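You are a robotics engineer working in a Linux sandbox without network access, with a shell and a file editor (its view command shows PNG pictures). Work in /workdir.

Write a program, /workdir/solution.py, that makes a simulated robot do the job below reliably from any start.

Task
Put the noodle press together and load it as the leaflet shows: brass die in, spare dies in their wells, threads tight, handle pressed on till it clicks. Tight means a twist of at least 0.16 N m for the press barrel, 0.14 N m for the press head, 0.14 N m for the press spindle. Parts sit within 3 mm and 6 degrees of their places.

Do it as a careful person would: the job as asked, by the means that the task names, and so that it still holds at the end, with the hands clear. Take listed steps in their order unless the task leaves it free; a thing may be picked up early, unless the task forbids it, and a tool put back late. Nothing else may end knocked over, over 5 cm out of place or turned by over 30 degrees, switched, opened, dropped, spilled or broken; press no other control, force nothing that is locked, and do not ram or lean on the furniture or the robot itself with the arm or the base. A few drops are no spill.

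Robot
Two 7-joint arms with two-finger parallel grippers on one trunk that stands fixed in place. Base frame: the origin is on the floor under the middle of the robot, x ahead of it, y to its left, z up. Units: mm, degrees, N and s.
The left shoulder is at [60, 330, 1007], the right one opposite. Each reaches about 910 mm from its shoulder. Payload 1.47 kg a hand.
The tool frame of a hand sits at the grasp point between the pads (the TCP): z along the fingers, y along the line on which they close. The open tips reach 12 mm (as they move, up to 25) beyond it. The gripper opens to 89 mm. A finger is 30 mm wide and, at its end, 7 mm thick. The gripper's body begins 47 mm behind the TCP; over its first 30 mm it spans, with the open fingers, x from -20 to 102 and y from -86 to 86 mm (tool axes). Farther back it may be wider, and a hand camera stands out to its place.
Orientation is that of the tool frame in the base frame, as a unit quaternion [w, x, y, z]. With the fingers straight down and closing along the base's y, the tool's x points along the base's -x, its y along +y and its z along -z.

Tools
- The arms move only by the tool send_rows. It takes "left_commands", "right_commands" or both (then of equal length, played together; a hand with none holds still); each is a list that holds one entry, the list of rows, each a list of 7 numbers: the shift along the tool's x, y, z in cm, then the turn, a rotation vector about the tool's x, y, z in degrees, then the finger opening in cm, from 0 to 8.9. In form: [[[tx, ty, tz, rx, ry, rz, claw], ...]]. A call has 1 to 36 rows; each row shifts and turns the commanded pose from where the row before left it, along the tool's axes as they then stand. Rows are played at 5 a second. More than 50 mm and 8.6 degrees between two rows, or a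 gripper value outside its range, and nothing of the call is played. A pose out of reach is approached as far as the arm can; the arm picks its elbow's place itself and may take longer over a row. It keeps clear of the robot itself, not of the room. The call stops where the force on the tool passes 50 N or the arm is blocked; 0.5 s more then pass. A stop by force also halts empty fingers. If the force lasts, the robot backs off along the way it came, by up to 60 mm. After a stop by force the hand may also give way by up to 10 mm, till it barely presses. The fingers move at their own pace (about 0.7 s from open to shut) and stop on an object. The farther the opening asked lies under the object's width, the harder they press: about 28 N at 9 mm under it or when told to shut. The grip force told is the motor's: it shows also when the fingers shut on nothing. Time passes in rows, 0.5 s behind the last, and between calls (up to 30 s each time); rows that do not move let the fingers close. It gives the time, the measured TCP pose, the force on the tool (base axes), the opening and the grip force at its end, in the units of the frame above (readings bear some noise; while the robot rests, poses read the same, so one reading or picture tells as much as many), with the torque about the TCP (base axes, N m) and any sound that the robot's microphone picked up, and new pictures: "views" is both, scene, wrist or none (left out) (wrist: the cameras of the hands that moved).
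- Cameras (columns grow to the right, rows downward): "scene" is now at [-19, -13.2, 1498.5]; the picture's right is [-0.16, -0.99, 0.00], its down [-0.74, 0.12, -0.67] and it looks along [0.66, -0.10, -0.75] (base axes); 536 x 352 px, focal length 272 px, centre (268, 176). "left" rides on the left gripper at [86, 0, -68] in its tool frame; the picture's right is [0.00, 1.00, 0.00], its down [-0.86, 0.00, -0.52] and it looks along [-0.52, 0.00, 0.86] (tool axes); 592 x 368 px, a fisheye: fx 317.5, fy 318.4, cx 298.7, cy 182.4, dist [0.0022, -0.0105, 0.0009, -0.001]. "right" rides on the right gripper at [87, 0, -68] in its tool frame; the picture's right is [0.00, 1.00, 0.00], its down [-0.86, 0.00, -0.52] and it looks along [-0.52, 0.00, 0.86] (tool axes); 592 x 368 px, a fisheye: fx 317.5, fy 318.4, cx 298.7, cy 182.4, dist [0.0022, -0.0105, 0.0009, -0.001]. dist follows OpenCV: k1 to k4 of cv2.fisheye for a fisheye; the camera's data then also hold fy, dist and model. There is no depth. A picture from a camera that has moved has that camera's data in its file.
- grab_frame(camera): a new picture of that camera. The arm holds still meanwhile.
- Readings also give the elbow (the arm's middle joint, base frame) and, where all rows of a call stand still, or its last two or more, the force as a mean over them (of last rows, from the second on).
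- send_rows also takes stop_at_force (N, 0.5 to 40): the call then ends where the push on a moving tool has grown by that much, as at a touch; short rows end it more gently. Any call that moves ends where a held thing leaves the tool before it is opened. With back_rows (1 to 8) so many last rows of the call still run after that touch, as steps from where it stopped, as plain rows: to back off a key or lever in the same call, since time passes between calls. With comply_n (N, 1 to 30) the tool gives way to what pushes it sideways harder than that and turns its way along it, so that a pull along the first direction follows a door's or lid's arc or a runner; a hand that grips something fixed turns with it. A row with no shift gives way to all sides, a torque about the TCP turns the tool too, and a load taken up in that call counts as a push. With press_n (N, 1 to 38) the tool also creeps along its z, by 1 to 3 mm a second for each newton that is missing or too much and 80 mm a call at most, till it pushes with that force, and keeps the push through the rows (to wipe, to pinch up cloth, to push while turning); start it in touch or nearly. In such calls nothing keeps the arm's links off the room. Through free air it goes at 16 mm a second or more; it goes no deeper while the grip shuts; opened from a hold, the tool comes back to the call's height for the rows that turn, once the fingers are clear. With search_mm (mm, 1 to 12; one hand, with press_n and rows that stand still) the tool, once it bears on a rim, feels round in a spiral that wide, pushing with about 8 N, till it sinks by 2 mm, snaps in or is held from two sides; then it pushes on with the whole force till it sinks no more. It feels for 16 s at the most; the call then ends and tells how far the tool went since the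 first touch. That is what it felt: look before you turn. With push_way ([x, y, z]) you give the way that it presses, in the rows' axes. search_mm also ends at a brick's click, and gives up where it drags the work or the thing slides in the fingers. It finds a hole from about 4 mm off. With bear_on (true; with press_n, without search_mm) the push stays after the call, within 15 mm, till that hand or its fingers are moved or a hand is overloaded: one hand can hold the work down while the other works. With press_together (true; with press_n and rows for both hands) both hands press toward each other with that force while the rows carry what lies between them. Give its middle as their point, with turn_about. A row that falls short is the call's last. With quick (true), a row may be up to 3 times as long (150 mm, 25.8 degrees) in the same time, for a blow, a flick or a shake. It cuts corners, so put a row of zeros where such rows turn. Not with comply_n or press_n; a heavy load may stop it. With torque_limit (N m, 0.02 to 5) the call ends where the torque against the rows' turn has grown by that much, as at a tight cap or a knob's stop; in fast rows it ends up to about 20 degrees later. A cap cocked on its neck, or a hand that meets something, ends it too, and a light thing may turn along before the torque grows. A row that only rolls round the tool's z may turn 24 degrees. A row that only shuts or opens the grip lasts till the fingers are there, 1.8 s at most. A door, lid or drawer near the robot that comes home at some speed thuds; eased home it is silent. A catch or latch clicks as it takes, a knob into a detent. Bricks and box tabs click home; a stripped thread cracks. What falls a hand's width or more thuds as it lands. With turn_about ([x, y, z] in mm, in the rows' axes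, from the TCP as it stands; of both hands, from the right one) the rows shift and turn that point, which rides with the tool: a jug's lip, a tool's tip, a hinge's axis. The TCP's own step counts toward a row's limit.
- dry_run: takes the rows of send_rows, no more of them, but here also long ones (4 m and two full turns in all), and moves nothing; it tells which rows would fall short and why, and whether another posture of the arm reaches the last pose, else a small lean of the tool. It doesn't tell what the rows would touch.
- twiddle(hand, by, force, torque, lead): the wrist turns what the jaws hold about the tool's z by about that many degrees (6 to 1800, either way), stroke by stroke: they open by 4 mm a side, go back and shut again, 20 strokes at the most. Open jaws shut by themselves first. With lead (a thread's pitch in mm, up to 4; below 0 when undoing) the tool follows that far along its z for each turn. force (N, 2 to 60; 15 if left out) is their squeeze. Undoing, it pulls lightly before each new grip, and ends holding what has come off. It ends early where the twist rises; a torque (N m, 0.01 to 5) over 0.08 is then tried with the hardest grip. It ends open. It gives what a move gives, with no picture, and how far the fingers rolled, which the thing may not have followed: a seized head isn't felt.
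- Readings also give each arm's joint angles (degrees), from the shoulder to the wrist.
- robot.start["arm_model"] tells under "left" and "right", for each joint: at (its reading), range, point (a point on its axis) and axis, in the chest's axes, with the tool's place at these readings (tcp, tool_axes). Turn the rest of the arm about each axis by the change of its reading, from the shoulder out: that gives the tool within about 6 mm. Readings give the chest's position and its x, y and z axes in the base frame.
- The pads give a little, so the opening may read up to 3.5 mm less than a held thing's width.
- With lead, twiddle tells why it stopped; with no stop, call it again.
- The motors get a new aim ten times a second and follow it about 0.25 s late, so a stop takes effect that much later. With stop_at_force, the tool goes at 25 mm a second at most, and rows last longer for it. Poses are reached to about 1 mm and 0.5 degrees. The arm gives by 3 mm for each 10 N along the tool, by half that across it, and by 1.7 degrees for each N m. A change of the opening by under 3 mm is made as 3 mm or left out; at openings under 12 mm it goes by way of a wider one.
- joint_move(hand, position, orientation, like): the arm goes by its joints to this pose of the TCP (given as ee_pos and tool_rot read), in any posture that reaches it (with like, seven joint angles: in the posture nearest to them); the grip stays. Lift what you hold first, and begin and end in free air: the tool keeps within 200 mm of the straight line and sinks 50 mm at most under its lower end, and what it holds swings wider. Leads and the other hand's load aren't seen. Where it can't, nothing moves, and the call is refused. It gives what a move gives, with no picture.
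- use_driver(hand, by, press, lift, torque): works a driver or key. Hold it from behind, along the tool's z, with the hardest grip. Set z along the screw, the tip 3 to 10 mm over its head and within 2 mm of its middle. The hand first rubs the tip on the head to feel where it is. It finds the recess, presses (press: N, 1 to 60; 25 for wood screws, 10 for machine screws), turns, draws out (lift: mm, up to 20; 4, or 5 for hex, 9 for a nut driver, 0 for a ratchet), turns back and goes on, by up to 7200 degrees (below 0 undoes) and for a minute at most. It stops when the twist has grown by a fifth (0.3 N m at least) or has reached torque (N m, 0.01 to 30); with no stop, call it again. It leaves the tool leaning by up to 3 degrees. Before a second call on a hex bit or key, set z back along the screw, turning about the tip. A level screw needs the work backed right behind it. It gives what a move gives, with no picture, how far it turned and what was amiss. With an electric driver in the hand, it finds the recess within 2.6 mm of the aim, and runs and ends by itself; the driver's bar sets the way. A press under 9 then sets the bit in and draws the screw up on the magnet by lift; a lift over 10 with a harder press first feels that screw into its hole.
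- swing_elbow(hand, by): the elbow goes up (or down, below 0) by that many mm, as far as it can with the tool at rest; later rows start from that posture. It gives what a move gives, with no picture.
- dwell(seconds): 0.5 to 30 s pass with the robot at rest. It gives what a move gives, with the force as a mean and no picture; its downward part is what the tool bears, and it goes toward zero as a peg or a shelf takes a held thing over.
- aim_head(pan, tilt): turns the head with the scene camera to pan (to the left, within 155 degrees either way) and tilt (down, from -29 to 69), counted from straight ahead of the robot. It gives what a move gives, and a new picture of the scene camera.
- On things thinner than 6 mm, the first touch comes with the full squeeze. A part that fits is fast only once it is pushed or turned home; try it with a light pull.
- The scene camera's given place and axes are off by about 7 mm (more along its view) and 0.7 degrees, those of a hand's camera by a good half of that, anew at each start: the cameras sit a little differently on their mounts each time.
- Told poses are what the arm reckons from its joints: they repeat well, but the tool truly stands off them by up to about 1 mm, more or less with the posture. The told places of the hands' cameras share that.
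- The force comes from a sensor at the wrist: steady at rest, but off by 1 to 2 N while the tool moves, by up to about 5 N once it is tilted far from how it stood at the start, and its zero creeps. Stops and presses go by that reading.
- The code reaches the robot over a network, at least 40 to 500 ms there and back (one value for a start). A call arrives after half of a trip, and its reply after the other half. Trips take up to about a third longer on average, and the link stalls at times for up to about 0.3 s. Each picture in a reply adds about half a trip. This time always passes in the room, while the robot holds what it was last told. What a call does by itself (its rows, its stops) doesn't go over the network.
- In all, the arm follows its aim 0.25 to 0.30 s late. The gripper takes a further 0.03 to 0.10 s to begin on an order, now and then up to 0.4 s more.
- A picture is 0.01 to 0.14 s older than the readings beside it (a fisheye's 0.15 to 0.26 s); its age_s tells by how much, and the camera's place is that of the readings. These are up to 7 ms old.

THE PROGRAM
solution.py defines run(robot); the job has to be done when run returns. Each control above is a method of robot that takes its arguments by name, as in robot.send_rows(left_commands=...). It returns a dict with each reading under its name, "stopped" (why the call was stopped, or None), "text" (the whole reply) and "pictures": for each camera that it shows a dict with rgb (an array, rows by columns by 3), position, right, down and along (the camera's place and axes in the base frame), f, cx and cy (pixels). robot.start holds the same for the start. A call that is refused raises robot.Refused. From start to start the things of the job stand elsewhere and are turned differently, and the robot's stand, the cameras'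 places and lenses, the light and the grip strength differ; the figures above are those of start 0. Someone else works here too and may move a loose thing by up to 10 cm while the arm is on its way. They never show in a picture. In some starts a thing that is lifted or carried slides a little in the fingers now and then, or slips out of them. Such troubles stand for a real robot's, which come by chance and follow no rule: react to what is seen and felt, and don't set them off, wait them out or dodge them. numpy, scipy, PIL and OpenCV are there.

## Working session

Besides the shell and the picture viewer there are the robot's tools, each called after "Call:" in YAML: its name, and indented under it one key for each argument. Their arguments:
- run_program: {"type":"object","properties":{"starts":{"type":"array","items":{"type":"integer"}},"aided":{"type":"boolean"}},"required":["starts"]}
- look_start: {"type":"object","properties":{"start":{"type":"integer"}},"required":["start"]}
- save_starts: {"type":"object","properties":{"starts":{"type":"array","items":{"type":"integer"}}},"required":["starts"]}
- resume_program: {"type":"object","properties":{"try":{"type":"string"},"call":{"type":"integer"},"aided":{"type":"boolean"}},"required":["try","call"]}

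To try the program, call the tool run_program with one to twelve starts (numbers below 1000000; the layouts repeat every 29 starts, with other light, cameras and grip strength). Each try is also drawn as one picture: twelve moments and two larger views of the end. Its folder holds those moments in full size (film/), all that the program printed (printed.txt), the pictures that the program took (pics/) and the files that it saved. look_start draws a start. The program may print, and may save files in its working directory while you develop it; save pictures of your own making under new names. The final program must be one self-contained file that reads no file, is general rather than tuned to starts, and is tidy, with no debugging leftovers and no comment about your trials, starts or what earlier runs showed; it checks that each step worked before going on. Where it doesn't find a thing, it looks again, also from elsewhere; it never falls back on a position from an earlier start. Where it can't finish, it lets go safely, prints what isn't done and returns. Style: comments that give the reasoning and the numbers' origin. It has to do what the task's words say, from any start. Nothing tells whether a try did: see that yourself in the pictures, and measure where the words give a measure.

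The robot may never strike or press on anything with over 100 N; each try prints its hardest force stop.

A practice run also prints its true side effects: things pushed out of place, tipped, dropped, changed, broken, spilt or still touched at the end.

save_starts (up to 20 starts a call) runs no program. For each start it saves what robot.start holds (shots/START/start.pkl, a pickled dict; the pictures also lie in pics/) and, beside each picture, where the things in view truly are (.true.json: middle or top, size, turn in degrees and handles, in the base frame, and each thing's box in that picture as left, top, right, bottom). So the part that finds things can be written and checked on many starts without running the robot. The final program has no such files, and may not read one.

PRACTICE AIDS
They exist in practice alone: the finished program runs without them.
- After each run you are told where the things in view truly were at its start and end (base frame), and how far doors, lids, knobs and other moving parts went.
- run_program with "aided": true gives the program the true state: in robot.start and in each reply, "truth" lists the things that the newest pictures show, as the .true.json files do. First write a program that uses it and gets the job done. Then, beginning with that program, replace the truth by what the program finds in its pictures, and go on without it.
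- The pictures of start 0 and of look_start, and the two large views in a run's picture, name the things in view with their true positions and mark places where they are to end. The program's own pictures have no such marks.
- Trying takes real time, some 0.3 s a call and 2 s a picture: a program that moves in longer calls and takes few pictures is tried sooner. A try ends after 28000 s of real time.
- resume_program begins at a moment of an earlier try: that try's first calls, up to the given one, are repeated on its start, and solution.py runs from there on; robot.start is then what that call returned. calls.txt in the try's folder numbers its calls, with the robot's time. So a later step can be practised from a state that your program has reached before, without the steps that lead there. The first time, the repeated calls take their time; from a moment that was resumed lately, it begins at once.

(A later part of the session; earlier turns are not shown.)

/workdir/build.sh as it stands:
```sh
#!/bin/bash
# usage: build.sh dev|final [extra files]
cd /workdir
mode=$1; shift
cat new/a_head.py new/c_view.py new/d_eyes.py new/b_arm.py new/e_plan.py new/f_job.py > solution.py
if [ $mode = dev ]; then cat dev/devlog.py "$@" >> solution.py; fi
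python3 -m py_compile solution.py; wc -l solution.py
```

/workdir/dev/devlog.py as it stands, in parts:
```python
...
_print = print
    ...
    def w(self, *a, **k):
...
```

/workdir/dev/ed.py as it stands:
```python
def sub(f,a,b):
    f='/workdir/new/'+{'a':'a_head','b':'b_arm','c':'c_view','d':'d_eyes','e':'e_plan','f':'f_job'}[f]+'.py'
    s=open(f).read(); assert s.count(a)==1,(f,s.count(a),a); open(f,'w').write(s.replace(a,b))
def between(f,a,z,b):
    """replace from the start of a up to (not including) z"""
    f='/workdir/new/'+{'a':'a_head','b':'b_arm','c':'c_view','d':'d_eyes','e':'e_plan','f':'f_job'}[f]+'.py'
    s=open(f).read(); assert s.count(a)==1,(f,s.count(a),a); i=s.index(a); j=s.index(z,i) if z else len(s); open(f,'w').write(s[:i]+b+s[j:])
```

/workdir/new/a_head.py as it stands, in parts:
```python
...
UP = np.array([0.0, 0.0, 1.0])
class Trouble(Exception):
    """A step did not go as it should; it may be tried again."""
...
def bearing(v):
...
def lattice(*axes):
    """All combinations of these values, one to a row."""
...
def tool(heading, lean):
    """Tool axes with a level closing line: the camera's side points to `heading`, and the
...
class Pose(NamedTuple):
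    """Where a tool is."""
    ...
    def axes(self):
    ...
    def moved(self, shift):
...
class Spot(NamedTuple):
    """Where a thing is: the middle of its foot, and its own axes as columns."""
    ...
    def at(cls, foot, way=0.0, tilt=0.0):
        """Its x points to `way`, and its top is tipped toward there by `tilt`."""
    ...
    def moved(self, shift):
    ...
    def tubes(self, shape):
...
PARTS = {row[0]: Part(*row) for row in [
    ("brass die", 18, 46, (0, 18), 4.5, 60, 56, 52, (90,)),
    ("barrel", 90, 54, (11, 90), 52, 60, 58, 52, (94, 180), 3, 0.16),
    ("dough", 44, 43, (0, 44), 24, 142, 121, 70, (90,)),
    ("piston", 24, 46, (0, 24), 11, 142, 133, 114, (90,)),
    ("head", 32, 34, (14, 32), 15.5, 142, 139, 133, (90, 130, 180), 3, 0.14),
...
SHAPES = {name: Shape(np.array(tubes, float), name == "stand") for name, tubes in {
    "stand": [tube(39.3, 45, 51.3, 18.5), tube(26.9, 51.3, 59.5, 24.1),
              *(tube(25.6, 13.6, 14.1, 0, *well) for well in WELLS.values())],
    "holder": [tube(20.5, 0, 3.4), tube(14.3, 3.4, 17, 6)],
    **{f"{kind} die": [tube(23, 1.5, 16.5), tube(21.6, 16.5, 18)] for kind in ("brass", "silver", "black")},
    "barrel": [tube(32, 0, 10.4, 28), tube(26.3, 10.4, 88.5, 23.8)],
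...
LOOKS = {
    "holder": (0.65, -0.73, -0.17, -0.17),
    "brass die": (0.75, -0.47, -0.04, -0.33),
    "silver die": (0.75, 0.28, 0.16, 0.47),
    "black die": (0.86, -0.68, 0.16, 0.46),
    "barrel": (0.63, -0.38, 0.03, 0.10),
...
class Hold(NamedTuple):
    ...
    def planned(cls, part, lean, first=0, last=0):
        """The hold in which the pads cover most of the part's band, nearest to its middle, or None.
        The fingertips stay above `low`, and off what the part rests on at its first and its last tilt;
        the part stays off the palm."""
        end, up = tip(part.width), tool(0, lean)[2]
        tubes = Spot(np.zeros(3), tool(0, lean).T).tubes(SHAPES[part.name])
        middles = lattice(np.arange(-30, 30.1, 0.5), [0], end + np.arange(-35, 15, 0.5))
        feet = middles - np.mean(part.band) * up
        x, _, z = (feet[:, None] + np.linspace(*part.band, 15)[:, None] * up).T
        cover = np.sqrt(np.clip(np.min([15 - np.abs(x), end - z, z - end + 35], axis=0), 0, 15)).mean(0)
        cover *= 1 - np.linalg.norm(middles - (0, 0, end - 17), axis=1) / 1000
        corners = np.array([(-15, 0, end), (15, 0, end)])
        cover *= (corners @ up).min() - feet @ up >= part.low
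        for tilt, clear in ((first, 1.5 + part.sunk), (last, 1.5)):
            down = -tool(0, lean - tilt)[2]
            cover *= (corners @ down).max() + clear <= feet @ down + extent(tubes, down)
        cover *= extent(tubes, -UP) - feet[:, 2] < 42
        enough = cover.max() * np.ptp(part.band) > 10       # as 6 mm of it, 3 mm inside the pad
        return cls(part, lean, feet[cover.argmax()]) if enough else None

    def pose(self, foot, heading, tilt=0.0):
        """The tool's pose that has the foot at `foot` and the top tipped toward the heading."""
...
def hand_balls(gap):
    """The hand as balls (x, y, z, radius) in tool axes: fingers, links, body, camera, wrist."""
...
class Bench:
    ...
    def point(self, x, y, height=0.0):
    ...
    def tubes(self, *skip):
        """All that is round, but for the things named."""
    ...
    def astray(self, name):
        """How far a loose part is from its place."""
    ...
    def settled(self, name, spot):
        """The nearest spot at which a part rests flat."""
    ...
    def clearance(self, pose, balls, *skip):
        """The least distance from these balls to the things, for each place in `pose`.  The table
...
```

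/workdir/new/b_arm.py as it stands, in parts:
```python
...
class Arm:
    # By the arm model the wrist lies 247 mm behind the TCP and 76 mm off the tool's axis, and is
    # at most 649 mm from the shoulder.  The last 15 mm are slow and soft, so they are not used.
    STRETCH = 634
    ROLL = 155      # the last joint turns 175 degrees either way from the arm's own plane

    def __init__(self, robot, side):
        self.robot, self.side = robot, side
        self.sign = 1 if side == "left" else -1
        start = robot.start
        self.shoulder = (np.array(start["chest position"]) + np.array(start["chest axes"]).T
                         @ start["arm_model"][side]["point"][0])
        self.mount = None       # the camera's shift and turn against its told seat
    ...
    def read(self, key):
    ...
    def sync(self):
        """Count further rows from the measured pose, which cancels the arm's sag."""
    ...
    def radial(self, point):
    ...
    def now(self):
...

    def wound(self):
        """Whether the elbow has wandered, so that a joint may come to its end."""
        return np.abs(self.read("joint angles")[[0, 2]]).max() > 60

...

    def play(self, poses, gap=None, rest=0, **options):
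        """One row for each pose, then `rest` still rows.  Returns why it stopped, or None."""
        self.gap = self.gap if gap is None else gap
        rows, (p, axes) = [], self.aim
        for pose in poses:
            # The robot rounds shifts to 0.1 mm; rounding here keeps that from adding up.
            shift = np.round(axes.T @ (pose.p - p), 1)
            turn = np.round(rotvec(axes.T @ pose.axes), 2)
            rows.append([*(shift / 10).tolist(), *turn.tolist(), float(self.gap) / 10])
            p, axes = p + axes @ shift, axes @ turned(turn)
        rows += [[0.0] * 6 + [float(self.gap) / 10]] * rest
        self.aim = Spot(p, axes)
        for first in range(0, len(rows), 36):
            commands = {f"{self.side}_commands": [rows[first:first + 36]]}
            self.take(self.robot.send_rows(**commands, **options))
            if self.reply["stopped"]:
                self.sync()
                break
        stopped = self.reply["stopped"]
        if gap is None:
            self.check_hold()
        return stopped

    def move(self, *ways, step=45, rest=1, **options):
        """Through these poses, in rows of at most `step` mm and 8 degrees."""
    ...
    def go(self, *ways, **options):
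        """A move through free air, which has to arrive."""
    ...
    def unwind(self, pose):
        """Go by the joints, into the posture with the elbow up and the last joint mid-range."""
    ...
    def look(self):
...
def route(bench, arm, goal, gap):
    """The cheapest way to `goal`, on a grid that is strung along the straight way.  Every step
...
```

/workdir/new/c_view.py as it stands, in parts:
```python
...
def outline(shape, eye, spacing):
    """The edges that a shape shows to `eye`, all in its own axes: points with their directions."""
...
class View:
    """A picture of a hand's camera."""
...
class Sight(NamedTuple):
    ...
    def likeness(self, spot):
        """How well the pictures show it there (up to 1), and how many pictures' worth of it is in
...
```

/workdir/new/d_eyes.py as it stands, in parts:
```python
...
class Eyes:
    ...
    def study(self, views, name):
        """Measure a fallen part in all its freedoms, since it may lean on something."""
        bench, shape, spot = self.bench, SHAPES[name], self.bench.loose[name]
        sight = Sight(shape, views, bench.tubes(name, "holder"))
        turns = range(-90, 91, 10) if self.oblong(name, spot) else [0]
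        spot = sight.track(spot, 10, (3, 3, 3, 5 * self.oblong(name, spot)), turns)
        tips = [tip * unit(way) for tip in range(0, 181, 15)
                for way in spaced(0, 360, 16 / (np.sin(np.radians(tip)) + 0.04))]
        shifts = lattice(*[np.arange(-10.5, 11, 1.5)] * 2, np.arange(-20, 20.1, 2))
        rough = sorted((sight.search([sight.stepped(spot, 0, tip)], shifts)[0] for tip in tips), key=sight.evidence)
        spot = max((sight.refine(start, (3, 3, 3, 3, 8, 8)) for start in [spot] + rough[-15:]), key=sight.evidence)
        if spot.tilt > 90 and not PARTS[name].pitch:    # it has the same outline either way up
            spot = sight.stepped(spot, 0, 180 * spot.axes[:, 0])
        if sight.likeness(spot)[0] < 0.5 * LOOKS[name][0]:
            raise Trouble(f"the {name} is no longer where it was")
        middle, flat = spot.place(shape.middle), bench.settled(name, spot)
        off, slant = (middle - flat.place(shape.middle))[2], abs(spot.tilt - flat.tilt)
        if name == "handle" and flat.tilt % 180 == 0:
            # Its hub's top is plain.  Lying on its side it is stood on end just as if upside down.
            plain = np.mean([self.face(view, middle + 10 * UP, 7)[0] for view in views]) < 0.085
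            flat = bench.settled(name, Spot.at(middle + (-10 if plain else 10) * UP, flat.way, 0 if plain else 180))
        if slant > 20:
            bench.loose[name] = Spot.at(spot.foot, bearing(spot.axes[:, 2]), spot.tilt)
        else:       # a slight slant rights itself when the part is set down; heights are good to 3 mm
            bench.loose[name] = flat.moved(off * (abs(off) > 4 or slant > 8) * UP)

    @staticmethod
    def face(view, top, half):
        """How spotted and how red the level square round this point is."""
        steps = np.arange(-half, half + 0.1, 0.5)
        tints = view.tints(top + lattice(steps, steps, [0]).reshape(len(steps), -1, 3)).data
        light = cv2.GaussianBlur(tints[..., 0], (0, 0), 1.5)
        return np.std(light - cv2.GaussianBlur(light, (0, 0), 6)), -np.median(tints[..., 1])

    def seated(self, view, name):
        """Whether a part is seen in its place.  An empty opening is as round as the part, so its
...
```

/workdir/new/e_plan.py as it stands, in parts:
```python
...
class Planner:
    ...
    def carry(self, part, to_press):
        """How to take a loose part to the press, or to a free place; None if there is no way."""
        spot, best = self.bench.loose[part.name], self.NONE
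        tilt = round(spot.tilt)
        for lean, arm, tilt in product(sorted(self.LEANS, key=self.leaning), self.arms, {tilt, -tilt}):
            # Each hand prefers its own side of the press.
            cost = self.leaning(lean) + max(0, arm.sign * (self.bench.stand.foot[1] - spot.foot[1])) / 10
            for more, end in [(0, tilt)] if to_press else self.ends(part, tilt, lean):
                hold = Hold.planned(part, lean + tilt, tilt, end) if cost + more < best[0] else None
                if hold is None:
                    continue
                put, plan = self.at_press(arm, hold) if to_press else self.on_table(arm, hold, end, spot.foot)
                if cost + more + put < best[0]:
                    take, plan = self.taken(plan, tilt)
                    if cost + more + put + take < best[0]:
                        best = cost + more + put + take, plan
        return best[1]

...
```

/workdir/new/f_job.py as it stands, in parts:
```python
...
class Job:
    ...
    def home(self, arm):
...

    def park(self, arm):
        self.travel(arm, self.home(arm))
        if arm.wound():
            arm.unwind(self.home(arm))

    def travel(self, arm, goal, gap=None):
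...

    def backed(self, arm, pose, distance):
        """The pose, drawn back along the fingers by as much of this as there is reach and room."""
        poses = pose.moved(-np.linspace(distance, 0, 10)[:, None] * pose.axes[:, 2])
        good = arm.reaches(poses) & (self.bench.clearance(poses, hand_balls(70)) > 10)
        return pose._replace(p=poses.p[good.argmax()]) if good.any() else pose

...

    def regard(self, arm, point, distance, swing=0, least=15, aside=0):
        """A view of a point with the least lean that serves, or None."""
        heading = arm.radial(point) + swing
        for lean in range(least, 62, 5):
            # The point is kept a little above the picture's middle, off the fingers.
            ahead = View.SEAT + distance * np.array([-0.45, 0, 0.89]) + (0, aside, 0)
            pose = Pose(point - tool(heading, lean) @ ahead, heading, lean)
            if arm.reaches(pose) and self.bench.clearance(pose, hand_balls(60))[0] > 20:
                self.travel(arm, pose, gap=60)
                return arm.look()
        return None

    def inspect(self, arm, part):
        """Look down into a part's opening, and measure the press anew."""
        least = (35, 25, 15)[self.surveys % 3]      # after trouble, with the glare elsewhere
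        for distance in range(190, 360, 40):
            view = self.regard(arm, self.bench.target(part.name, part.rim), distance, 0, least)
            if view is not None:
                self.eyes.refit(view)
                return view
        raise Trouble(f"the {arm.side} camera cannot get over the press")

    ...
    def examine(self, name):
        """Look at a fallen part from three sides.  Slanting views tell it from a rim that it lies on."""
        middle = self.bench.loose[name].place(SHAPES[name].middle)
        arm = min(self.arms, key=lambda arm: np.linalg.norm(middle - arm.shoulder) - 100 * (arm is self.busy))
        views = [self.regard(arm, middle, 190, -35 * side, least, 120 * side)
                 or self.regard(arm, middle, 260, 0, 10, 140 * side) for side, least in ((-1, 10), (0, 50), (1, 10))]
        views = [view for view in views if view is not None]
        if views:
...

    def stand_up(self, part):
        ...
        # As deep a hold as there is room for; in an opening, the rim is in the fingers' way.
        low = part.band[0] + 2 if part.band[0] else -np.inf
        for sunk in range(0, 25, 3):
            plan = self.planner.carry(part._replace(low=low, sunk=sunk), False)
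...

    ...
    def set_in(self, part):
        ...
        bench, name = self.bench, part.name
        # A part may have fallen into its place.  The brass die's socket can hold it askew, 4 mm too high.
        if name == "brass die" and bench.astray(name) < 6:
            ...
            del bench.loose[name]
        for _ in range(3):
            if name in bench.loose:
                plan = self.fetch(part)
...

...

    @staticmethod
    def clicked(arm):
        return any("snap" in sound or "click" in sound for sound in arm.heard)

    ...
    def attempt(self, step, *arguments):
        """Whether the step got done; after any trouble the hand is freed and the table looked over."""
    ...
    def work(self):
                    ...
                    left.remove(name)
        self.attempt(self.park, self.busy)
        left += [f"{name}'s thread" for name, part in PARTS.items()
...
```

```bash
cd /workdir && for s in 48 52; do echo == $s; grep -E '^(##|!!|\* plan|\* v.* (study|seated)|   TRUTH)' runs/056_start$s/log.txt | cut -c1-220; done
```

```text
== 48
* plan brass die left lean10 tilt0 take340 foot[-8.1  0.0 29.5] put[686.9 -53.4 821.2] h-31 l10 sw0 real170
* v025_l_regard_brass_die seated True lk0.73 true [685.0, -52.0, 796.0] 0 stand [685.0, -52.0, 765.0]
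* plan barrel left lean13 tilt0 take350 foot[-16.4   0.0  76.0] put[683.5 -52.6 870.5] h19 l13 sw100 real220
## INJECT barrel at 4/16 foot [783.3 142.8 764.1] rel [ 12.5 218.2  29.3] 
!! Trouble: the barrel is not in the left hand.
   TRUTH MOVED barrel [797.0, 244.0, 780.0] [794.0, 126.0, 780.0] 0
* v039_r_regard_barrel study n3 lk0.71 [793.3 126.4 734.8] err[-0.7  0.4 -0.2] [15s]
* plan barrel left lean16 tilt0 take340 foot[-20.4   0.0  74.9] put[684.0 -52.2 870.3] h19 l16 sw100 real369
* plan barrel left lean19 tilt0 take0 foot[-24.4   0.0  74.1] put[683.8 -52.5 870.7] h29 l19 sw120 real454
* plan dough right lean10 tilt0 take10 foot[-7.8  0.0 49.5] put[683.8 -52.3 905.9] h24 l10 sw0 real609
   TRUTH MOVED barrel [685.0, -52.0, 837.0] [685.0, -52.0, 832.0] 0
## INJECT dough at 8/14 foot [ 687.6 -133.0  861.7] rel [ 35.0 -73.1 126.9] 
!! Trouble: the dough is not in the right hand.
   TRUTH MOVED dough [690.0, -244.0, 757.0] [687.0, -148.0, 770.0] 0
* v057_r_regard_dough study n3 lk0.75 [ 686.6 -146.9  746.6] err[-0.4  1.1 -1.4] [4s]
* plan dough right lean-10 tilt0 take340 foot[ 3.8  0.0 29.5] put[ 661.4 -269.9  764.5] h6 l-10 sw0 real712 [4s]
* v062_r_regard_dough study n3 lk0.73 [ 661.9 -269.7  734.8] err[-0.1  0.3 -0.2] [4s]
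* plan dough right lean10 tilt0 take0 foot[-7.8  0.0 49.5] put[684.3 -52.4 905.9] h24 l10 sw0 real764
* v066_r_regard_dough seated True lk0.69 true [685.0, -53.0, 827.0] 0 stand [685.0, -52.0, 765.0]
* plan piston right lean10 tilt0 take350 foot[-8.6  0.0 35.9] put[686.4 -50.7 904.6] h24 l10 sw0 real803
* v071_r_regard_piston seated True lk0.81 true [685.0, -51.0, 861.0] 0 stand [685.0, -52.0, 765.0]
* plan head left lean16 tilt0 take340 foot[-13.3   0.0  41.2] put[685.7 -51.3 917.0] h9 l16 sw80 real839
!! Trouble: the head is no longer where it was.
* plan head left lean16 tilt0 take340 foot[-13.3   0.0  41.2] put[686.5 -51.4 917.0] h9 l16 sw80 real876
* plan head left lean22 tilt0 take0 foot[-16.1   0.0  40.9] put[684.2 -52.3 917.7] h29 l22 sw120 real921
* plan spindle right lean10 tilt0 take0 foot[-10.3   0.0  66.6] put[684.4 -53.7 960.2] h84 l10 sw120 real1069
   TRUTH MOVED head [685.0, -52.0, 890.0] [685.0, -52.0, 885.0] 0
## INJECT spindle at 5/23 foot [ 719.7 -279.4  751.5] rel [ 122.7 -194.3   16.7] 
!! Trouble: the spindle is not in the right hand.
   TRUTH MOVED spindle [765.0, -365.0, 773.0] [589.0, -534.0, 745.0] 84
* v100_r_regard_spindle study n3 lk0.51 [ 589.4 -496.7  740.7] err[-0.4 -0.5 -0.3] tilt 84/84 way -91/-8.0 [5s]
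* plan spindle right lean47 tilt84 take0 foot[-37.8   0.0  60.0] put[683.1 -70.1 961.4] h84 l47 sw120 real1204
* plan spindle right lean10 tilt0 take0 foot[-10.3   0.0  66.6] put[683.3 -51.8 960.2] h84 l10 sw120 real1288
* plan handle right lean10 tilt0 take180 foot[-5.2  0.0 29.7] put[684.0 -51.8 967.9] h79 l10 sw110 real1676
   TRUTH MOVED spindle [685.0, -52.0, 930.0] [685.0, -52.0, 911.0] 0
## INJECT handle at 2/23 foot [ 758.3 -239.9  749.8] rel [ 143.2 -142.7   15.0] 
!! Trouble: the handle is not in the right hand.
   TRUTH MOVED handle [768.0, -269.0, 745.0] [764.0, -250.0, 745.0] 0
* v119_r_regard_handle study n3 lk0.62 [ 763.4 -249.9  734.8] err[-0.6  0.1 -0.2] tilt 0/0 way -239/-59.0 [10s]
* plan handle right lean10 tilt0 take180 foot[-5.2  0.0 29.7] put[684.9 -52.0 967.9] h79 l10 sw110 real1796
!! Trouble: the handle is not in the right hand.
   TRUTH MOVED handle [764.0, -250.0, 745.0] [748.0, -189.0, 745.0] 180
* v133_r_regard_handle study n3 lk0.64 [ 747.3 -188.9  755.3] err[-0.7  0.1  0.3] tilt 180/180 way 12/12.0 [9s]
* plan handle right lean-128 tilt-180 take0 foot[-1.1  0.0 12.7] put[ 641.0 -374.9  798.9] h54 l-38 sw0 real1932
* v139_r_regard_handle study n3 lk0.64 [ 623.4 -399.1  789.6] err[-1.0  0.2 -1.4] tilt 90/90 way 56/7.0 [8s]
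* plan handle right lean50 tilt90 take0 foot[-9.2  0.0 17.8] put[ 594.3 -419.0  765.6] h-9 l38 sw0 real1987
* v145_r_regard_handle study n3 lk0.69 [ 598.9 -420.2  755.3] err[-0.1 -0.2  0.3] tilt 180/180 way -14/-14.0 [7s]
* plan handle right lean-128 tilt-180 take0 foot[-1.1  0.0 12.7] put[ 611.9 -405.6  798.9] h51 l-38 sw0 real2037
!! Trouble: the handle is no longer where it was.
!! Trouble: the handle is not to be seen.
!! Trouble: the handle is not to be seen.
!! Trouble: the handle is not to be seen.
!! Trouble: the handle is not to be seen.
!! Trouble: the handle is not to be seen.
* plan black die left lean-19 tilt0 take90 foot[11.4  0.0 29.1] put[701.8  15.7 779.0] h76 l-19 sw0 real2428
* v205_l_regard_black_die seated True lk0.76 true [702.0, 17.0, 757.0] 0 stand [685.0, -52.0, 765.0]
* plan silver die right lean-19 tilt0 take220 foot[11.4  0.0 29.1] put[ 646.4 -110.3  779.0] h-124 l-19 sw0 real2492
## INJECT silver die at 11/11 foot [ 644.7 -110.0  768.5] rel [-12.9 -69.4  33.7] 
!! Trouble: the silver die is not in the right hand.
   TRUTH MOVED silver die [543.0, -289.0, 744.0] [641.0, -115.0, 761.0] 10
* v218_l_regard_silver_die seated False lk0.77 true [641.0, -115.0, 761.0] 10 stand [685.0, -52.0, 765.0]
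* v221_r_regard_silver_die study n3 lk0.77 [ 640.9 -114.3  751.3] err[-0.1  0.7 -0.7] tilt 0/10 way 0/-95.0 [4s]
* plan silver die right lean-13 tilt0 take240 foot[ 8.0  0.0 28.4] put[ 598.6 -240.2  764.2] h9 l-13 sw0 real2636 [5s]
* v227_r_regard_silver_die study n3 lk0.79 [ 600.5 -240.1  734.8] err[-0.5 -0.1 -0.2] [5s]
* plan silver die right lean-19 tilt0 take220 foot[11.4  0.0 29.1] put[ 646.6 -110.2  779.0] h-124 l-19 sw0 real2695
* v233_r_regard_silver_die seated True lk0.77 true [646.0, -111.0, 757.0] 0 stand [685.0, -52.0, 765.0]
!! Not done: handle.
== 52
* plan brass die left lean13 tilt0 take330 foot[-10.0   0.0  29.4] put[717.1 -49.8 821.8] h-30 l13 sw0 real142
## INJECT brass die at 8/9 foot [715.1 -48.9 810.4] rel [ 0.6 -0.8 75.4] 
!! Trouble: the brass die is not in the left hand.
   TRUTH MOVED brass die [583.0, 52.0, 744.0] [712.0, -46.0, 800.0] 25
* v034_r_regard_brass_die study n3 lk0.80 [709.2 -44.7 791.1] err[ 0.3 -0.3 -0.6] tilt 23/25 way -27/-82.0 [10s]
* v037_r_regard_brass_die study n3 lk0.80 [709.5 -45.9 791.7] err[ 0.6 -0.8  0.0] tilt 21/25 way -15/-82.0 [5s]
* plan brass die NONE real288 [6s]
* plan brass die NONE real293 [6s]
* plan brass die NONE real306 [12s]
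* plan brass die NONE real318 [12s]
* plan brass die right lean26 tilt21 take0 foot[-10.4   0.0  30.7] put[ 596.1 -508.7  767.1] h-18 l26 sw0 real320
* v043_r_regard_brass_die study n3 lk0.77 [ 600.3 -509.6  735.0] err[ 0.3  0.4 -0.0] [5s]
* plan brass die right lean10 tilt0 take0 foot[-8.1  0.0 29.5] put[717.5 -47.0 821.4] h23 l10 sw0 real408
* v048_r_regard_brass_die seated True lk0.82 true [713.0, -47.0, 796.0] 0 stand [714.0, -48.0, 765.0]
* plan barrel left lean19 tilt0 take350 foot[-24.4   0.0  74.1] put[712.9 -48.1 871.0] h10 l19 sw80 real455
## INJECT barrel at 7/15 foot [780.6  72.8 790.8] rel [ 91.4 103.2  55.8] 
!! Trouble: the barrel is not in the left hand.
   TRUTH MOVED barrel [811.0, 227.0, 780.0] [794.0, 6.0, 765.0] 94
* v062_r_regard_barrel study n3 lk0.57 [786.3  49.6 768.1] err[ 0.5 -0.5 -0.0] tilt 94/94 way -80/17.0 [11s]
* plan barrel NONE real584
* plan barrel NONE real585
* plan barrel NONE real586
* plan barrel NONE real588
* plan barrel NONE real589
* plan barrel NONE real591
* plan barrel left lean149 tilt94 take0 foot[-19.5   0.0  -7.0] put[612.3 384.3 780.1] h-117 l55 sw0 real592
!! Trouble: the barrel is not in the left hand.
* v075_r_regard_barrel study n3 lk0.56 [784.7  49.0 768.1] err[ 0.6 -0.2  1.0] tilt 94/94 way -80/16.0 [14s]
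* plan barrel NONE real732
* plan barrel NONE real734
* plan barrel NONE real735
* plan barrel NONE real736
* plan barrel NONE real738
* plan barrel left lean152 tilt94 take0 foot[-18.2   0.0 -13.3] put[610.5 380.7 776.5] h-117 l58 sw0 real740
!! Trouble: the barrel is not in the left hand.
* v088_r_regard_barrel study n3 lk0.57 [784.7  49.0 768.1] err[ 0.8 -0.2  1.0] tilt 94/94 way -80/16.0 [11s]
* plan barrel NONE real859
* plan barrel NONE real860
* plan barrel NONE real861
* plan barrel NONE real863
* plan barrel NONE real864
* plan barrel left lean152 tilt94 take0 foot[-18.2   0.0 -13.3] put[610.5 380.7 776.5] h-117 l58 sw0 real866
!! Trouble: the barrel is not in the left hand.
* v101_r_regard_barrel study n3 lk0.58 [785.6  48.9 768.1] err[ 0.6 -0.3  1.0] tilt 94/94 way -80/16.0 [13s]
* plan barrel NONE real968
* plan barrel NONE real969
* plan barrel NONE real971
* plan barrel NONE real973
* plan barrel NONE real974
* plan barrel NONE real976
* plan barrel left lean149 tilt94 take0 foot[-19.5   0.0  -7.0] put[612.3 384.3 780.1] h-117 l55 sw0 real977
!! Trouble: the left hand did not arrive (203 mm off).
* v112_r_regard_barrel study n3 lk0.57 [785.5  48.8 768.1] err[ 0.4 -0.4  1.0] tilt 94/94 way -80/16.0 [13s]
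* plan barrel NONE real1086
* plan barrel NONE real1088
* plan barrel NONE real1089
* plan barrel NONE real1091
* plan barrel NONE real1093
* plan barrel NONE real1094
* plan barrel left lean149 tilt94 take0 foot[-19.5   0.0  -7.0] put[612.3 384.3 780.1] h-117 l55 sw0 real1096
!! Trouble: the barrel is not in the left hand.
* v125_r_regard_barrel study n3 lk0.57 [785.6  48.6 768.1] err[ 0.6 -0.6 -0.0] tilt 94/94 way -80/15.0 [12s]
* plan barrel NONE real1203
* plan barrel NONE real1204
* plan barrel NONE real1206
* plan barrel NONE real1207
* plan barrel NONE real1209
* plan barrel NONE real1212 [3s]
* plan barrel left lean149 tilt94 take0 foot[-19.5   0.0  -7.0] put[612.3 384.3 780.1] h-117 l55 sw0 real1214
!! Trouble: the barrel is not in the left hand.
* v138_r_regard_barrel study n3 lk0.57 [786.0  48.8 768.1] err[ 0.7 -0.4  1.0] tilt 94/94 way -80/15.0 [11s]
* plan barrel NONE real1330
* plan barrel NONE real1331
* plan barrel NONE real1333
* plan barrel NONE real1334
* plan barrel NONE real1335
* plan barrel NONE real1337
* plan barrel NONE real1338
* plan barrel NONE real1340
* plan barrel NONE real1341
!! Trouble: no hand can take the barrel where it is.
* plan black die left lean10 tilt0 take300 foot[-8.1  0.0 29.0] put[688.6  14.8 777.9] h-77 l10 sw0 real1413
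* v152_l_regard_black_die seated True lk0.73 true [687.0, 18.0, 757.0] 0 stand [714.0, -48.0, 765.0]
* plan silver die right lean-10 tilt0 take270 foot[ 8.1  0.0 29.0] put[ 717.3 -115.9  777.9] h-77 l-10 sw0 real1467
## INJECT silver die at 5/11 foot [ 645.0 -175.2  763.7] rel [ -95.2 -109.5   28.7] 
!! Trouble: the silver die is not in the right hand.
   TRUTH MOVED silver die [557.0, -244.0, 744.0] [626.0, -191.0, 744.0] 0
* v167_r_regard_silver_die study n3 lk0.75 [ 626.4 -190.6  735.0] err[ 0.4  0.4 -0.0] [5s]
* plan silver die right lean-10 tilt0 take280 foot[ 8.1  0.0 29.0] put[ 718.0 -116.0  777.9] h-77 l-10 sw0 real1597
* v173_r_regard_silver_die seated True lk0.80 true [717.0, -119.0, 757.0] 0 stand [714.0, -48.0, 765.0]
!! Not done: barrel, dough, piston, head, spindle, handle.
```

```bash
cd /workdir && cat > dev/x3.py <<'EOF'

def bend(arm,pose):
    z=pose.axes[:,2]; w=pose.p-247*z-arm.shoulder
    off=w-(w@z)[...,None]*z; w=w-76*off/np.linalg.norm(off,axis=-1,keepdims=True)
    d=np.linalg.norm(w,axis=-1); a,b=300,351
    dip=np.arccos(np.clip((d*d+b*b-a*a)/(2*b*d),-1,1))-np.arcsin(w[...,2]/d)+np.radians(12.7)
    h=w[...,:2]/np.linalg.norm(w[...,:2],axis=-1,keepdims=True)
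    return np.degrees(np.arcsin(-(h@z[:2])*np.sin(dip)-z[2]*np.cos(dip))), np.degrees(np.arcsin(np.cross(h,z[:2])))
def run(robot):
    j=Job(robot)
    for arm in j.arms: arm.unwind(j.home(arm))
    for ahead, aside in ((0, 0), (-40, 50), (0, -40)):
        for arm in sorted(j.arms, key=lambda arm: arm is not j.busy):
            for y, lean in ((50, 50), (160, 36), (270, 50), (380, 36))[::1 if arm is j.busy else -1]:
                place = j.bench.point(600 + ahead, arm.sign * (y + aside) - 50, 280)
                j.travel(arm, Pose(place, 0.0, lean), gap=60)
                _print(arm.side, place, lean, arm.read("joint angles"), np.array(bend(arm,arm.now())))
    arm=j.busy
    for x in (550,650,750):
        for lean in (20,30,40,50):
            j.travel(arm,Pose(j.bench.point(x,arm.sign*480,130),0.0,lean))
            _print(arm.side, x, lean, arm.read("joint angles"), np.array(bend(arm,arm.now())))
EOF
./build.sh dev dev/x3.py
```

```text
1901 solution.py
```

Call:
run_program:
  starts: [0]

```text
start 0: the program ran to its end; ended at 80 s after 41 calls; force stops 0; side effects: none; picture: runs/060_start0/film.png
truly, at the start (base frame, mm): noodle press stand middle [725.0, -60.0, 765.0], turned -88.0 degrees; brass die middle [622.0, 111.0, 744.0], turned -110.0 degrees; dough roll middle [583.0, -119.0, 757.0], turned -107.0 degrees; press piston middle [604.0, -409.0, 747.0], turned -78.0 degrees; silver die middle [548.0, -282.0, 744.0], turned -118.0 degrees; black die middle [706.0, 161.0, 744.0], turned -52.0 degrees; press barrel middle [748.0, 262.0, 780.0], turned -84.0 degrees; press head middle [834.0, 158.0, 751.0], turned -66.0 degrees; press spindle middle [765.0, -365.0, 773.0], turned -90.0 degrees; press handle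 middle [696.0, -242.0, 745.0], turned -103.0 degrees
truly, at the end (base frame, mm): noodle press stand middle [725.0, -60.0, 765.0], turned -88.0 degrees; brass die middle [622.0, 111.0, 744.0], turned -110.0 degrees; dough roll middle [583.0, -119.0, 757.0], turned -107.0 degrees; press piston middle [604.0, -409.0, 747.0], turned -78.0 degrees; silver die middle [548.0, -282.0, 744.0], turned -118.0 degrees; black die middle [706.0, 161.0, 744.0], turned -52.0 degrees; press barrel middle [748.0, 262.0, 780.0], turned -84.0 degrees; press head middle [834.0, 158.0, 751.0], turned -66.0 degrees; press spindle middle [765.0, -365.0, 773.0], turned -90.0 degrees; press handle middle [696.0, -242.0, 745.0], turned -103.0 degrees
0.0 1015.0] 50 [-41.8 -10.9  48.1 138.5 -41.1  -1.2  50.8] [-4.2 12.2]
left [ 600.0  110.0 1015.0] 36 [-26.5   1.6  51.6 120.5 -33.8  29.1  50.4] [22.4 16.6]
left [ 600.0    0.0 1015.0] 50 [ -8.3  14.2  49.1 111.6 -74.7  38.7  90.3] [ 8.1 30.4]
left [ 560.0   50.0 1015.0] 50 [-15.1  -2.6  47.7 126.3 -65.9  25.3  87.4] [ 4.6 29.5]
left [ 560.0  160.0 1015.0] 36 [ -6.8 -10.9  26.9 133.6 -18.6  23.4  36.1] [20.8 14.5]
left [ 560.0  270.0 1015.0] 50 [-15.1 -17.3  18.3 149.7 -24.5  -3.6  30.0] [-4.8  7.7]
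left [ 560.0  380.0 1015.0] 36 [ 15.6 -16.9 -22.0 140.7  -4.8  19.1  -3.6] [18.5 -4.7]
right [ 560.0 -480.0 1015.0] 36 [  3.4 -11.8 -21.2 134.9  17.4  22.9 -33.1] [20.8 13.2]
right [ 560.0 -370.0 1015.0] 50 [ 10.0 -16.9 -10.7 150.7  22.7  -4.7 -25.2] [-5.5  5.1]
right [ 560.0 -260.0 1015.0] 36 [-19.0 -17.0  27.8 139.9   4.9  19.6   6.2] [19.0 -6.5]
right [ 560.0 -150.0 1015.0] 50 [-40.9 -22.8  61.0 143.2  -9.6   1.6  36.6] [ -0.7 -21.3]
right [ 600.0  -60.0 1015.0] 50 [-69.2 -25.1  94.2 126.4 -10.8   8.2  45.8] [  4.1 -26.5]
right [ 600.0 -170.0 1015.0] 36 [-51.4  -9.3  68.3 127.2  -6.2  22.1  24.0] [ 21.1 -12.3]
right [ 600.0 -280.0 1015.0] 50 [-32.7 -10.8  39.8 143.8   8.2  -5.3   1.6] [-5.9 -5.8]
right [ 600.0 -390.0 1015.0] 36 [-19.3  -7.9  12.7 132.6  16.7  19.9 -20.3] [18.4  5.3]
left [ 600.0  290.0 1015.0] 36 [ 17.2  -8.3 -12.8 133.1 -12.0  19.3  14.2] [18.5  3.5]
left [ 600.0  180.0 1015.0] 50 [  4.0  -5.0   8.4 131.9 -68.2   9.9  76.3] [-2.6 16.3]
left [ 600.0   70.0 1015.0] 36 [ 14.2   4.8  15.3 115.7 -35.3  32.3  54.7] [24.5 18.7]
left [ 600.0  -40.0 1015.0] 50 [ 26.4  14.4  15.4 106.6 -67.2  36.2  88.9] [10.5 32.6]
left 550 20 [  1.1   6.7 -18.7 133.9  21.5  22.0 -35.8] [19.7 -6.8]
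left 550 30 [ -2.9   6.0 -11.1 138.1  50.8  10.3 -62.0] [  3.4 -10.6]
left 550 40 [  -7.6    6.7   -5.1  135.2  100.3    8.5 -109.5] [-14.0 -14.0]
left 550 50 [  -8.0    6.3   -8.9  136.2  129.1   17.4 -141.0] [-30.3 -16.8]
left 650 20 [  4.4  23.6 -20.7 111.6  26.7  29.2 -34.7] [25.8 -5.4]
left 650 30 [ -2.5  20.9 -10.8 118.8  41.9  14.5 -50.1] [ 8.6 -8.6]
left 650 40 [-20.3  21.2  11.7 118.9  76.2   2.7 -86.0] [ -7.9 -11.2]
left 650 50 [ -24.8   22.0   13.6  114.4  127.7    7.5 -139.7] [-24.2 -13.2]
left 750 20 [ -1.0  40.6 -16.1  84.1  23.2  38.9 -27.7] [36.0 -4.7]
left 750 30 [ -3.9  36.1 -10.0  95.2  31.0  22.1 -36.4] [17.9 -7.1]
left 750 40 [-14.4  35.1   5.2 101.0  42.8   6.2 -52.3] [ 1.3 -9.4]
left 750 50 [-41.9  43.1  41.8 104.3  49.0 -14.4 -74.5] [-15.3 -11.1]
```

```bash
cd /workdir && for s in 50 53; do echo == $s; grep -E '^(##|!!|\* plan|\* v.* (study|seated)|   TRUTH)' runs/056_start$s/log.txt | cut -c1-220 | tail -32; done; tail -5 runs/056_start50/printed.txt
```

```text
== 50
## INJECT black die at 10/10 foot [736.9  17.6 768.0] rel [-11.7  70.3  33.6] 
!! Trouble: the black die is not in the left hand.
   TRUTH MOVED black die [564.0, 93.0, 744.0] [734.0, 18.0, 760.0] 7
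* v113_r_regard_black_die seated False lk0.63 true [734.0, 18.0, 760.0] 7 stand [765.0, -48.0, 765.0]
!! Trouble: the right hand did not arrive (45 mm off).
* v122_l_regard_black_die seated True lk0.62 true [734.0, 18.0, 760.0] 7 stand [765.0, -48.0, 765.0]
* plan silver die right lean-22 tilt0 take250 foot[12.9  0.0 28.9] put[ 772.8 -117.2  779.1] h-105 l-22 sw0 real1828
## INJECT silver die at 3/9 foot [ 690.1 -158.0  762.9] rel [-100.3  -87.5   28.5] 
!! Trouble: the silver die is not in the right hand.
   TRUTH MOVED silver die [625.0, -190.0, 744.0] [671.0, -167.0, 744.0] 0
* v137_r_regard_silver_die study n3 lk0.78 [ 671.2 -166.9  734.4] err[ 0.2  0.1 -0.6] [5s]
* plan silver die right lean-22 tilt0 take250 foot[12.9  0.0 28.9] put[ 772.9 -117.2  779.1] h-106 l-22 sw0 real1932
!! Trouble: the right hand did not arrive (18 mm off).
* v148_r_regard_silver_die study n3 lk0.79 [ 671.2 -167.0  734.4] err[ 0.2 -0.0 -0.6] [6s]
* plan silver die right lean-22 tilt0 take250 foot[12.9  0.0 28.9] put[ 772.8 -117.1  779.1] h-106 l-22 sw0 real1987
!! Trouble: the right hand did not arrive (68 mm off).
* v160_r_regard_silver_die study n3 lk0.77 [ 671.2 -166.9  734.4] err[ 0.2  0.1 -0.6] [5s]
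* plan silver die right lean-22 tilt0 take250 foot[12.9  0.0 28.9] put[ 772.7 -117.1  779.1] h-106 l-22 sw0 real2034
!! Trouble: the right hand did not arrive (19 mm off).
* v171_r_regard_silver_die study n3 lk0.78 [ 671.3 -166.9  734.4] err[ 0.3  0.1 -0.6] [4s]
* plan silver die right lean-22 tilt0 take250 foot[12.9  0.0 28.9] put[ 772.9 -117.2  779.1] h-106 l-22 sw0 real2078
!! Trouble: the right hand did not arrive (18 mm off).
* v182_r_regard_silver_die study n3 lk0.78 [ 671.2 -167.0  734.4] err[ 0.2  0.0 -0.6] [5s]
* plan silver die right lean-22 tilt0 take250 foot[12.9  0.0 28.9] put[ 772.9 -117.2  779.1] h-105 l-22 sw0 real2127
!! Trouble: the right hand did not arrive (68 mm off).
* v194_r_regard_silver_die study n3 lk0.78 [ 671.1 -167.0  734.4] err[ 0.1  0.0 -0.6] [5s]
* plan silver die right lean-22 tilt0 take250 foot[12.9  0.0 28.9] put[ 772.8 -117.2  779.1] h-106 l-22 sw0 real2193
!! Trouble: the right hand did not arrive (18 mm off).
* v205_r_regard_silver_die study n3 lk0.78 [ 671.1 -167.0  734.4] err[ 0.1  0.0 -0.6] [5s]
* plan silver die right lean-22 tilt0 take250 foot[12.9  0.0 28.9] put[ 773.1 -117.1  779.1] h-106 l-22 sw0 real2252
!! Trouble: the right hand did not arrive (18 mm off).
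!! Not done: silver die.
== 53
* plan silver die right lean-10 tilt0 take250 foot[ 8.1  0.0 29.0] put[ 657.4 -113.5  778.1] h-91 l-10 sw0 real910
## INJECT silver die at 9/12 foot [ 668.1 -147.2  780.4] rel [   0.6 -100.3   45.2] 
!! Trouble: the silver die is not in the right hand.
   TRUTH MOVED silver die [582.0, -291.0, 744.0] [676.0, -169.0, 751.0] 19
!! Trouble: the silver die is no longer where it was.
* v180_r_regard_silver_die study n3 lk0.41 [626.6 -31.8 745.8] err[-57.7 137.4  -1.8] tilt 68/19 way -181/-103.0 [7s]
* plan silver die NONE real1040 [4s]
* plan silver die NONE real1043 [4s]
* plan silver die NONE real1047 [4s]
* plan silver die NONE real1051 [4s]
* plan silver die NONE real1054 [3s]
* plan silver die NONE real1058 [4s]
* plan silver die NONE real1063 [4s]
* plan silver die NONE real1065
* plan silver die NONE real1067
!! Trouble: no hand can take the silver die where it is.
!! Trouble: the left hand did not arrive (75 mm off).
!! Trouble: the left hand did not arrive (14 mm off).
* v201_r_regard_silver_die study n3 lk0.41 [620.7 -38.7 730.4] err[-63.7 130.4 -17.3] tilt 69/19 way -181/-103.0 [4s]
* plan silver die NONE real1178 [3s]
* plan silver die NONE real1181 [3s]
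* plan silver die NONE real1185 [3s]
* plan silver die NONE real1188 [4s]
* plan silver die NONE real1192 [3s]
* plan silver die NONE real1195 [3s]
* plan silver die NONE real1198 [3s]
* plan silver die NONE real1202 [4s]
* plan silver die NONE real1205
!! Trouble: no hand can take the silver die where it is.
!! Trouble: the left hand did not arrive (74 mm off).
!! Trouble: the left hand did not arrive (14 mm off).
!! Not done: brass die, barrel, dough, piston, head, spindle, handle, silver die.
Trouble: the right hand did not arrive (18 mm off).
Trouble: the right hand did not arrive (68 mm off).
Trouble: the right hand did not arrive (18 mm off).
Trouble: the right hand did not arrive (18 mm off).
Not done: silver die.
```

```bash
cd /workdir && cp -r new new_v5 && cat > /tmp/e1.py <<'EOF'
exec(open('dev/ed.py').read())
between('b','    def wound(self):','    def play(','''    def flipped(self):
        """Whether the wrist has folded over backward, which takes 150 mm off the reach."""
        return self.read("joint angles")[5] < -25

    def wound(self):
        """Whether the elbow or the wrist has wandered, so that a joint may come to its end."""
        return self.flipped() or np.abs(self.read("joint angles")[[0, 2, 4]]).max() > 70

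    def reaches(self, pose, bend=-8):
        """For each place in `pose`.  With the elbow up, the tool has to point down from the forearm's
        line by at least `bend`: much above that line, the wrist folds over."""
        z = pose.axes[:, 2]
        behind = pose.p - 247 * z - self.shoulder
        out = behind - np.multiply.outer(behind @ z, z)
        wrist = behind - 76 * out / np.linalg.norm(out, axis=-1, keepdims=True)
        span, level = np.linalg.norm(wrist, axis=-1), np.linalg.norm(wrist[..., :2], axis=-1)
        dip = (np.arccos(np.clip((span ** 2 + self.FORE ** 2 - self.UPPER ** 2) / (2 * self.FORE * span), -1, 1))
               - np.arctan2(wrist[..., 2], level) + np.radians(self.CRANK))
        down = -(wrist[..., :2] @ z[:2]) / level * np.sin(dip) - z[2] * np.cos(dip)
        return ((span <= self.STRETCH) & (down >= np.sin(np.radians(bend)))
                & (np.abs(pose.heading - self.radial(pose.p)) <= self.ROLL))

''')
between('b','    # By the arm model the wrist lies','    ROLL = 155','''    # By the arm model the wrist lies 247 mm behind the TCP and 76 mm off the tool's axis.  The forearm's
    # axis dips by CRANK against the line from elbow to wrist.  The last 15 mm of reach are slow and soft.
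    UPPER, FORE, CRANK = 298, 351, 12.7
    STRETCH = UPPER + FORE - 15
''')
between('f','    def park(self, arm):','    def backed(','''    def park(self):
        arm = self.busy
        if arm.move(*route(self.bench, arm, self.home(arm), arm.gap), rest=2):
            raise Trouble(f"the {arm.side} hand met something on its way back")
        arm.sync()
        if arm.wound():
            arm.unwind(self.home(arm))

    def travel(self, arm, goal, gap=None):
        if self.busy is not arm or arm.flipped():
            self.park()
        self.busy = arm
        arm.go(*route(self.bench, arm, goal, arm.gap if gap is None else gap), gap=gap)

''')
sub('f','''        if arm.wound():
            self.park(arm)
        # First''','''        if self.busy.wound():
            self.park()
        # First''')
sub('f','self.attempt(self.park, self.busy)','self.attempt(self.park)')
between('f','    def regard(','    def inspect(','''    def regard(self, arm, point, distance, swing=0, wanted=15, aside=0):
        """A view of a point with the lean nearest to the wanted one that serves, or None."""
        heading = arm.radial(point) + swing
        for lean in sorted(range(10, 62, 5), key=lambda lean: abs(lean - wanted - 1)):
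            # The point is kept a little above the picture's middle, off the fingers.
            ahead = View.SEAT + distance * np.array([-0.45, 0, 0.89]) + (0, aside, 0)
            pose = Pose(point - tool(heading, lean) @ ahead, heading, lean)
            if arm.reaches(pose, bend=5) and self.bench.clearance(pose, hand_balls(60))[0] > 20:
                self.travel(arm, pose, gap=60)
                return arm.look()
        return None

''')
sub('f','''        least = (35, 25, 15)[self.surveys % 3]      # after trouble, with the glare elsewhere''','''        lean = (35, 25, 15)[self.surveys % 3]       # after trouble, with the glare elsewhere''')
sub('f','distance, 0, least)','distance, 0, lean)')
sub('f','''        views = [self.regard(arm, middle, 190, -35 * side, least, 120 * side)
                 or self.regard(arm, middle, 260, 0, 10, 140 * side) for side, least in ((-1, 10), (0, 50), (1, 10))]''',
'''        views = [self.regard(arm, middle, 190, -35 * side, lean, 120 * side)
                 or self.regard(arm, middle, 260, 0, 10, 140 * side) for side, lean in ((-1, 10), (0, 45), (1, 10))]''')
# collar
sub('f','''        low = part.band[0] + 2 if part.band[0] else -np.inf
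''','''        collar = 2 * SHAPES[part.name].tubes[0, 6] > part.width + 2
        low = part.band[0] + 2 if collar else -np.inf
''')
sub('a','''        corners = np.array([(-15, 0, end), (15, 0, end)])
''','''        corners = lattice((-15, 15), [0], (end, end - 45))
''')
sub('a','''The fingertips stay above `low`''','''The fingers stay above `low`''')
between('f',"        # A part may have fallen into its place.","        for _ in range(3):\n            if name in bench.loose:",'''        # A part may have fallen into its place.  A die can hang there askew, 3 mm aside or 4 mm too high.
        if name.endswith("die") and bench.astray(name) < 6:
            self.examine(name)
        if bench.astray(name) < (2.5 if name.endswith("die") else 6):
            del bench.loose[name]
''')
EOF
python3 /tmp/e1.py; cat dev/t19.py; cat dev/t26.py
```

```text
# study on saved examine views
exec(open('/workdir/dev/lib.py').read())
import re
_s=Bench.settled; RAW=[]
def settled(self,name,spot): RAW.append(spot); return _s(self,name,spot)
Bench.settled=settled
for run in sys.argv[1:]:
  for logf in sorted(glob.glob(f'/workdir/runs/{run}*/log.txt')):
    d = os.path.dirname(logf); last=None
    for l in open(logf):
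        m = re.match(r'\* v(\d+)_\w_regard_(\w+) study n(\d)', l)
        if not m: continue
        k, name, n = int(m[1]), m[2].replace('_', ' '), int(m[3])
        S = [state(glob.glob(f'{d}/v{i:03d}*.pkl')[0]) for i in range(k - n + 1, k + 1)]
        b = S[0][1]; t = S[-1][0].d['known'][name]; t0 = time.time()
        if t['centre']==last: continue
        last=t["centre"]; RAW.clear()
        if os.environ.get("HARD") and t["tilt"] in (0,180) and name not in ("head",) and not (name=="barrel" and t["tilt"]) : continue
        try:
            e=Eyes(b); V=[s[0] for s in S]; e.study(V, name); s = b.loose[name]; r=RAW[0]
            err=s.place(PARTS[name].height / 2 * UP) - t['centre']
            tt=t['tilt'] if PARTS[name].pitch else min(t['tilt'],180-t['tilt'])
            sight=Sight(SHAPES[name],V,b.tubes(name,'holder'))
            flag='<<<' if np.abs(err).max()>2.6 or abs(s.tilt-tt)>6 else ''
            print(d[-11:], k, name, n, 'err', err.round(0), f'tilt {s.tilt:.0f} raw {r.tilt:.0f}/{t["tilt"]} rate {e.rate(name,sight,r):.2f} lk {sight.likeness(r)[0]:.2f} {time.time() - t0:.0f}s',flag,flush=True)
        except Trouble as e: print(d[-11:], k, name, e)
# find_parts on all saved surveys after a fall
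from t23 import *
for i,(d,k,fs,n,t) in enumerate(cases(sys.argv[2:])):
    if sys.argv[1] not in ('all',n): continue
    V,b,e=setup(fs); e.before=first(d,V); t0=time.time(); e.survey(V); s=b.loose.get(n)
    sight=Sight(SHAPES[n],V,b.tubes(n))
    print(d[-11:],k,n,t['centre'],t['tilt'],'->',s and ((s.place(PARTS[n].height/2*UP)-t['centre']).round(0),round(s.tilt),'rate %.2f'%e.rate(n,sight,s)),round(time.time()-t0),flush=True)
```

```bash
cd /workdir && cat > /tmp/e2.py <<'EOF'
exec(open('dev/ed.py').read())
between('d','        if spot.tilt > 90 and not PARTS[name].pitch:','    @staticmethod\n    def face(','''        if sight.likeness(spot)[0] < 0.5 * LOOKS[name][0]:
            raise Trouble(f"the {name} is no longer where it was")
        middle, top = spot.place(shape.middle), self.top(views, name, spot)
        tilt = np.degrees(np.arccos(top[2]))
        spot = Spot.at(middle - shape.middle[2] * top, bearing(top), tilt)
        flat = bench.settled(name, spot)
        off = (middle - flat.place(shape.middle))[2]
        # Tilts are good to 8 degrees, heights to 3 mm.
        bench.loose[name] = spot if abs(tilt - flat.tilt) > 8 else flat.moved(off * (abs(off) > 4) * UP)

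    def top(self, views, name, spot):
        """Where the top of a part points that has this outline.  Only the threaded ones show it."""
        bar, _, top = spot.axes.T
        if name != "handle":
            return top if PARTS[name].pitch else top * np.sign(top[2])
        if abs(bar[2]) > 0.7:       # on its end, it is as it was set down
            return top * np.sign(top @ self.bench.loose[name].axes[:, 2])
        # The hub's top is plain.  Rolled onto its side, the handle is dealt with as if upside down.
        face = np.mean([self.face(view, spot.place((0, 0, 10)) + 10 * UP, 7)[0] for view in views])
        return (UP - bar[2] * bar) / np.linalg.norm(bar[:2]) * (1 if abs(top[2]) > 0.7 and face < 0.085 else -1)

''')
sub('e','''        tilt = round(spot.tilt)
        for lean, arm, tilt in product(sorted(self.LEANS, key=self.leaning), self.arms, {tilt, -tilt}):''',
'''        # A slight slant rights itself in the jaws, or when the part is set down.
        tilt = round(spot.tilt) if 20 < spot.tilt < 160 else 180 * (spot.tilt > 90)
        for lean, arm, tilt in product(sorted(self.LEANS, key=self.leaning), self.arms, {tilt, -tilt}):''')
EOF
python3 /tmp/e2.py; cat dev/t23.py
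export OMP_NUM_THREADS=1 OPENBLAS_NUM_THREADS=1
(python3 dev/t14.py 0 > /tmp/c0.txt 2>&1 &  python3 dev/t14.py 1 > /tmp/c1.txt 2>&1; wait); for i in 0 1; do diff <(sed 's/ [0-9]*s [0-9]*s room.*//' /tmp/b$i.txt) <(sed 's/ [0-9]*s [0-9]*s room.*//' /tmp/c$i.txt); done; grep -c ROUTE /tmp/c?.txt; grep -o 'room.*' /tmp/c?.txt | sort -k2 -n | head -3
```

```text
from t22 import *
def first(d,V):
    ms=V[-1].d['mounts']
    return [load(f,ms[f.split('/')[-1][5]=='r']) for f in sorted(glob.glob(d+'/v00[1-8]*.pkl'))]
if __name__=='__main__':
 for d,k,fs,n,t in cases(sys.argv[1:]):
    if n!='spindle': continue
    V,b,e=setup(fs); O=first(d,V); sight=Sight(SHAPES[n],V,b.tubes(n)); old=sight._replace(views=O)
    tilt=t['tilt']; sp=[]
    for way in range(0,360,8):
        s=Spot.at((0,0,0),way,tilt); sp.append(s.moved(t['centre']-s.place(38*UP)))
    s=sight.refine(sight.search(sp,lattice(*[np.arange(-2,2.1)]*3))[0],(3,3,3,3,5,5))
    print(d[-11:],'TRUE','lk %.2f %.2f'%(sight.likeness(s)[0],old.likeness(s)[0]),sight.tint(s),old.tint(s))
    t0=time.time(); e.survey(V); s=b.loose.get(n)
    if s: print('    found','lk %.2f %.2f'%(sight.likeness(s)[0],old.likeness(s)[0]),sight.tint(s),old.tint(s))
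11c11
< 21 bra r+16 -1 0|bar l+34 -2 80>l34/80|dou r+19 +0 0|pis r+19 -3 0|hea r+22 +4 80>r22/80|spi r+28 +3 80>r31/100|han r+37 -88 110 o46|bla l-19 +136 140|sil r-22 -121 -122
---
> 21 bra r+16 -1 0|bar l+34 +8 80>l34/80|dou r+19 +0 0|pis r+19 -3 0|hea r+22 +4 80>r22/80|spi r+28 +3 80>r31/100|han r+37 -88 110 o46|bla l-19 +136 140|sil r-22 -121 -122
13c13
< 25 bra l+13 -2 0|bar l+19 -2 80>l22/100|dou r+10 -2 0|pis r+10 +0 0|hea l+22 -3 80>l25/100|spi r+16 +3 100>r19/120|han r+52 +45 110 o82|bla l-19 +126 123|sil r-19 -118 -122
---
> 25 bra l+13 -2 0|bar l+19 -2 80>l22/100|dou r+10 -2 0|pis r+10 +0 0|hea l+22 -3 80>l25/100|spi r+16 +3 100>r19/120|handle FAIL|bla l-19 +126 123|sil r-19 -118 -122
/tmp/c0.txt:0
/tmp/c1.txt:0
/tmp/c0.txt:room 10
/tmp/c0.txt:room 10
/tmp/c0.txt:room 10
```

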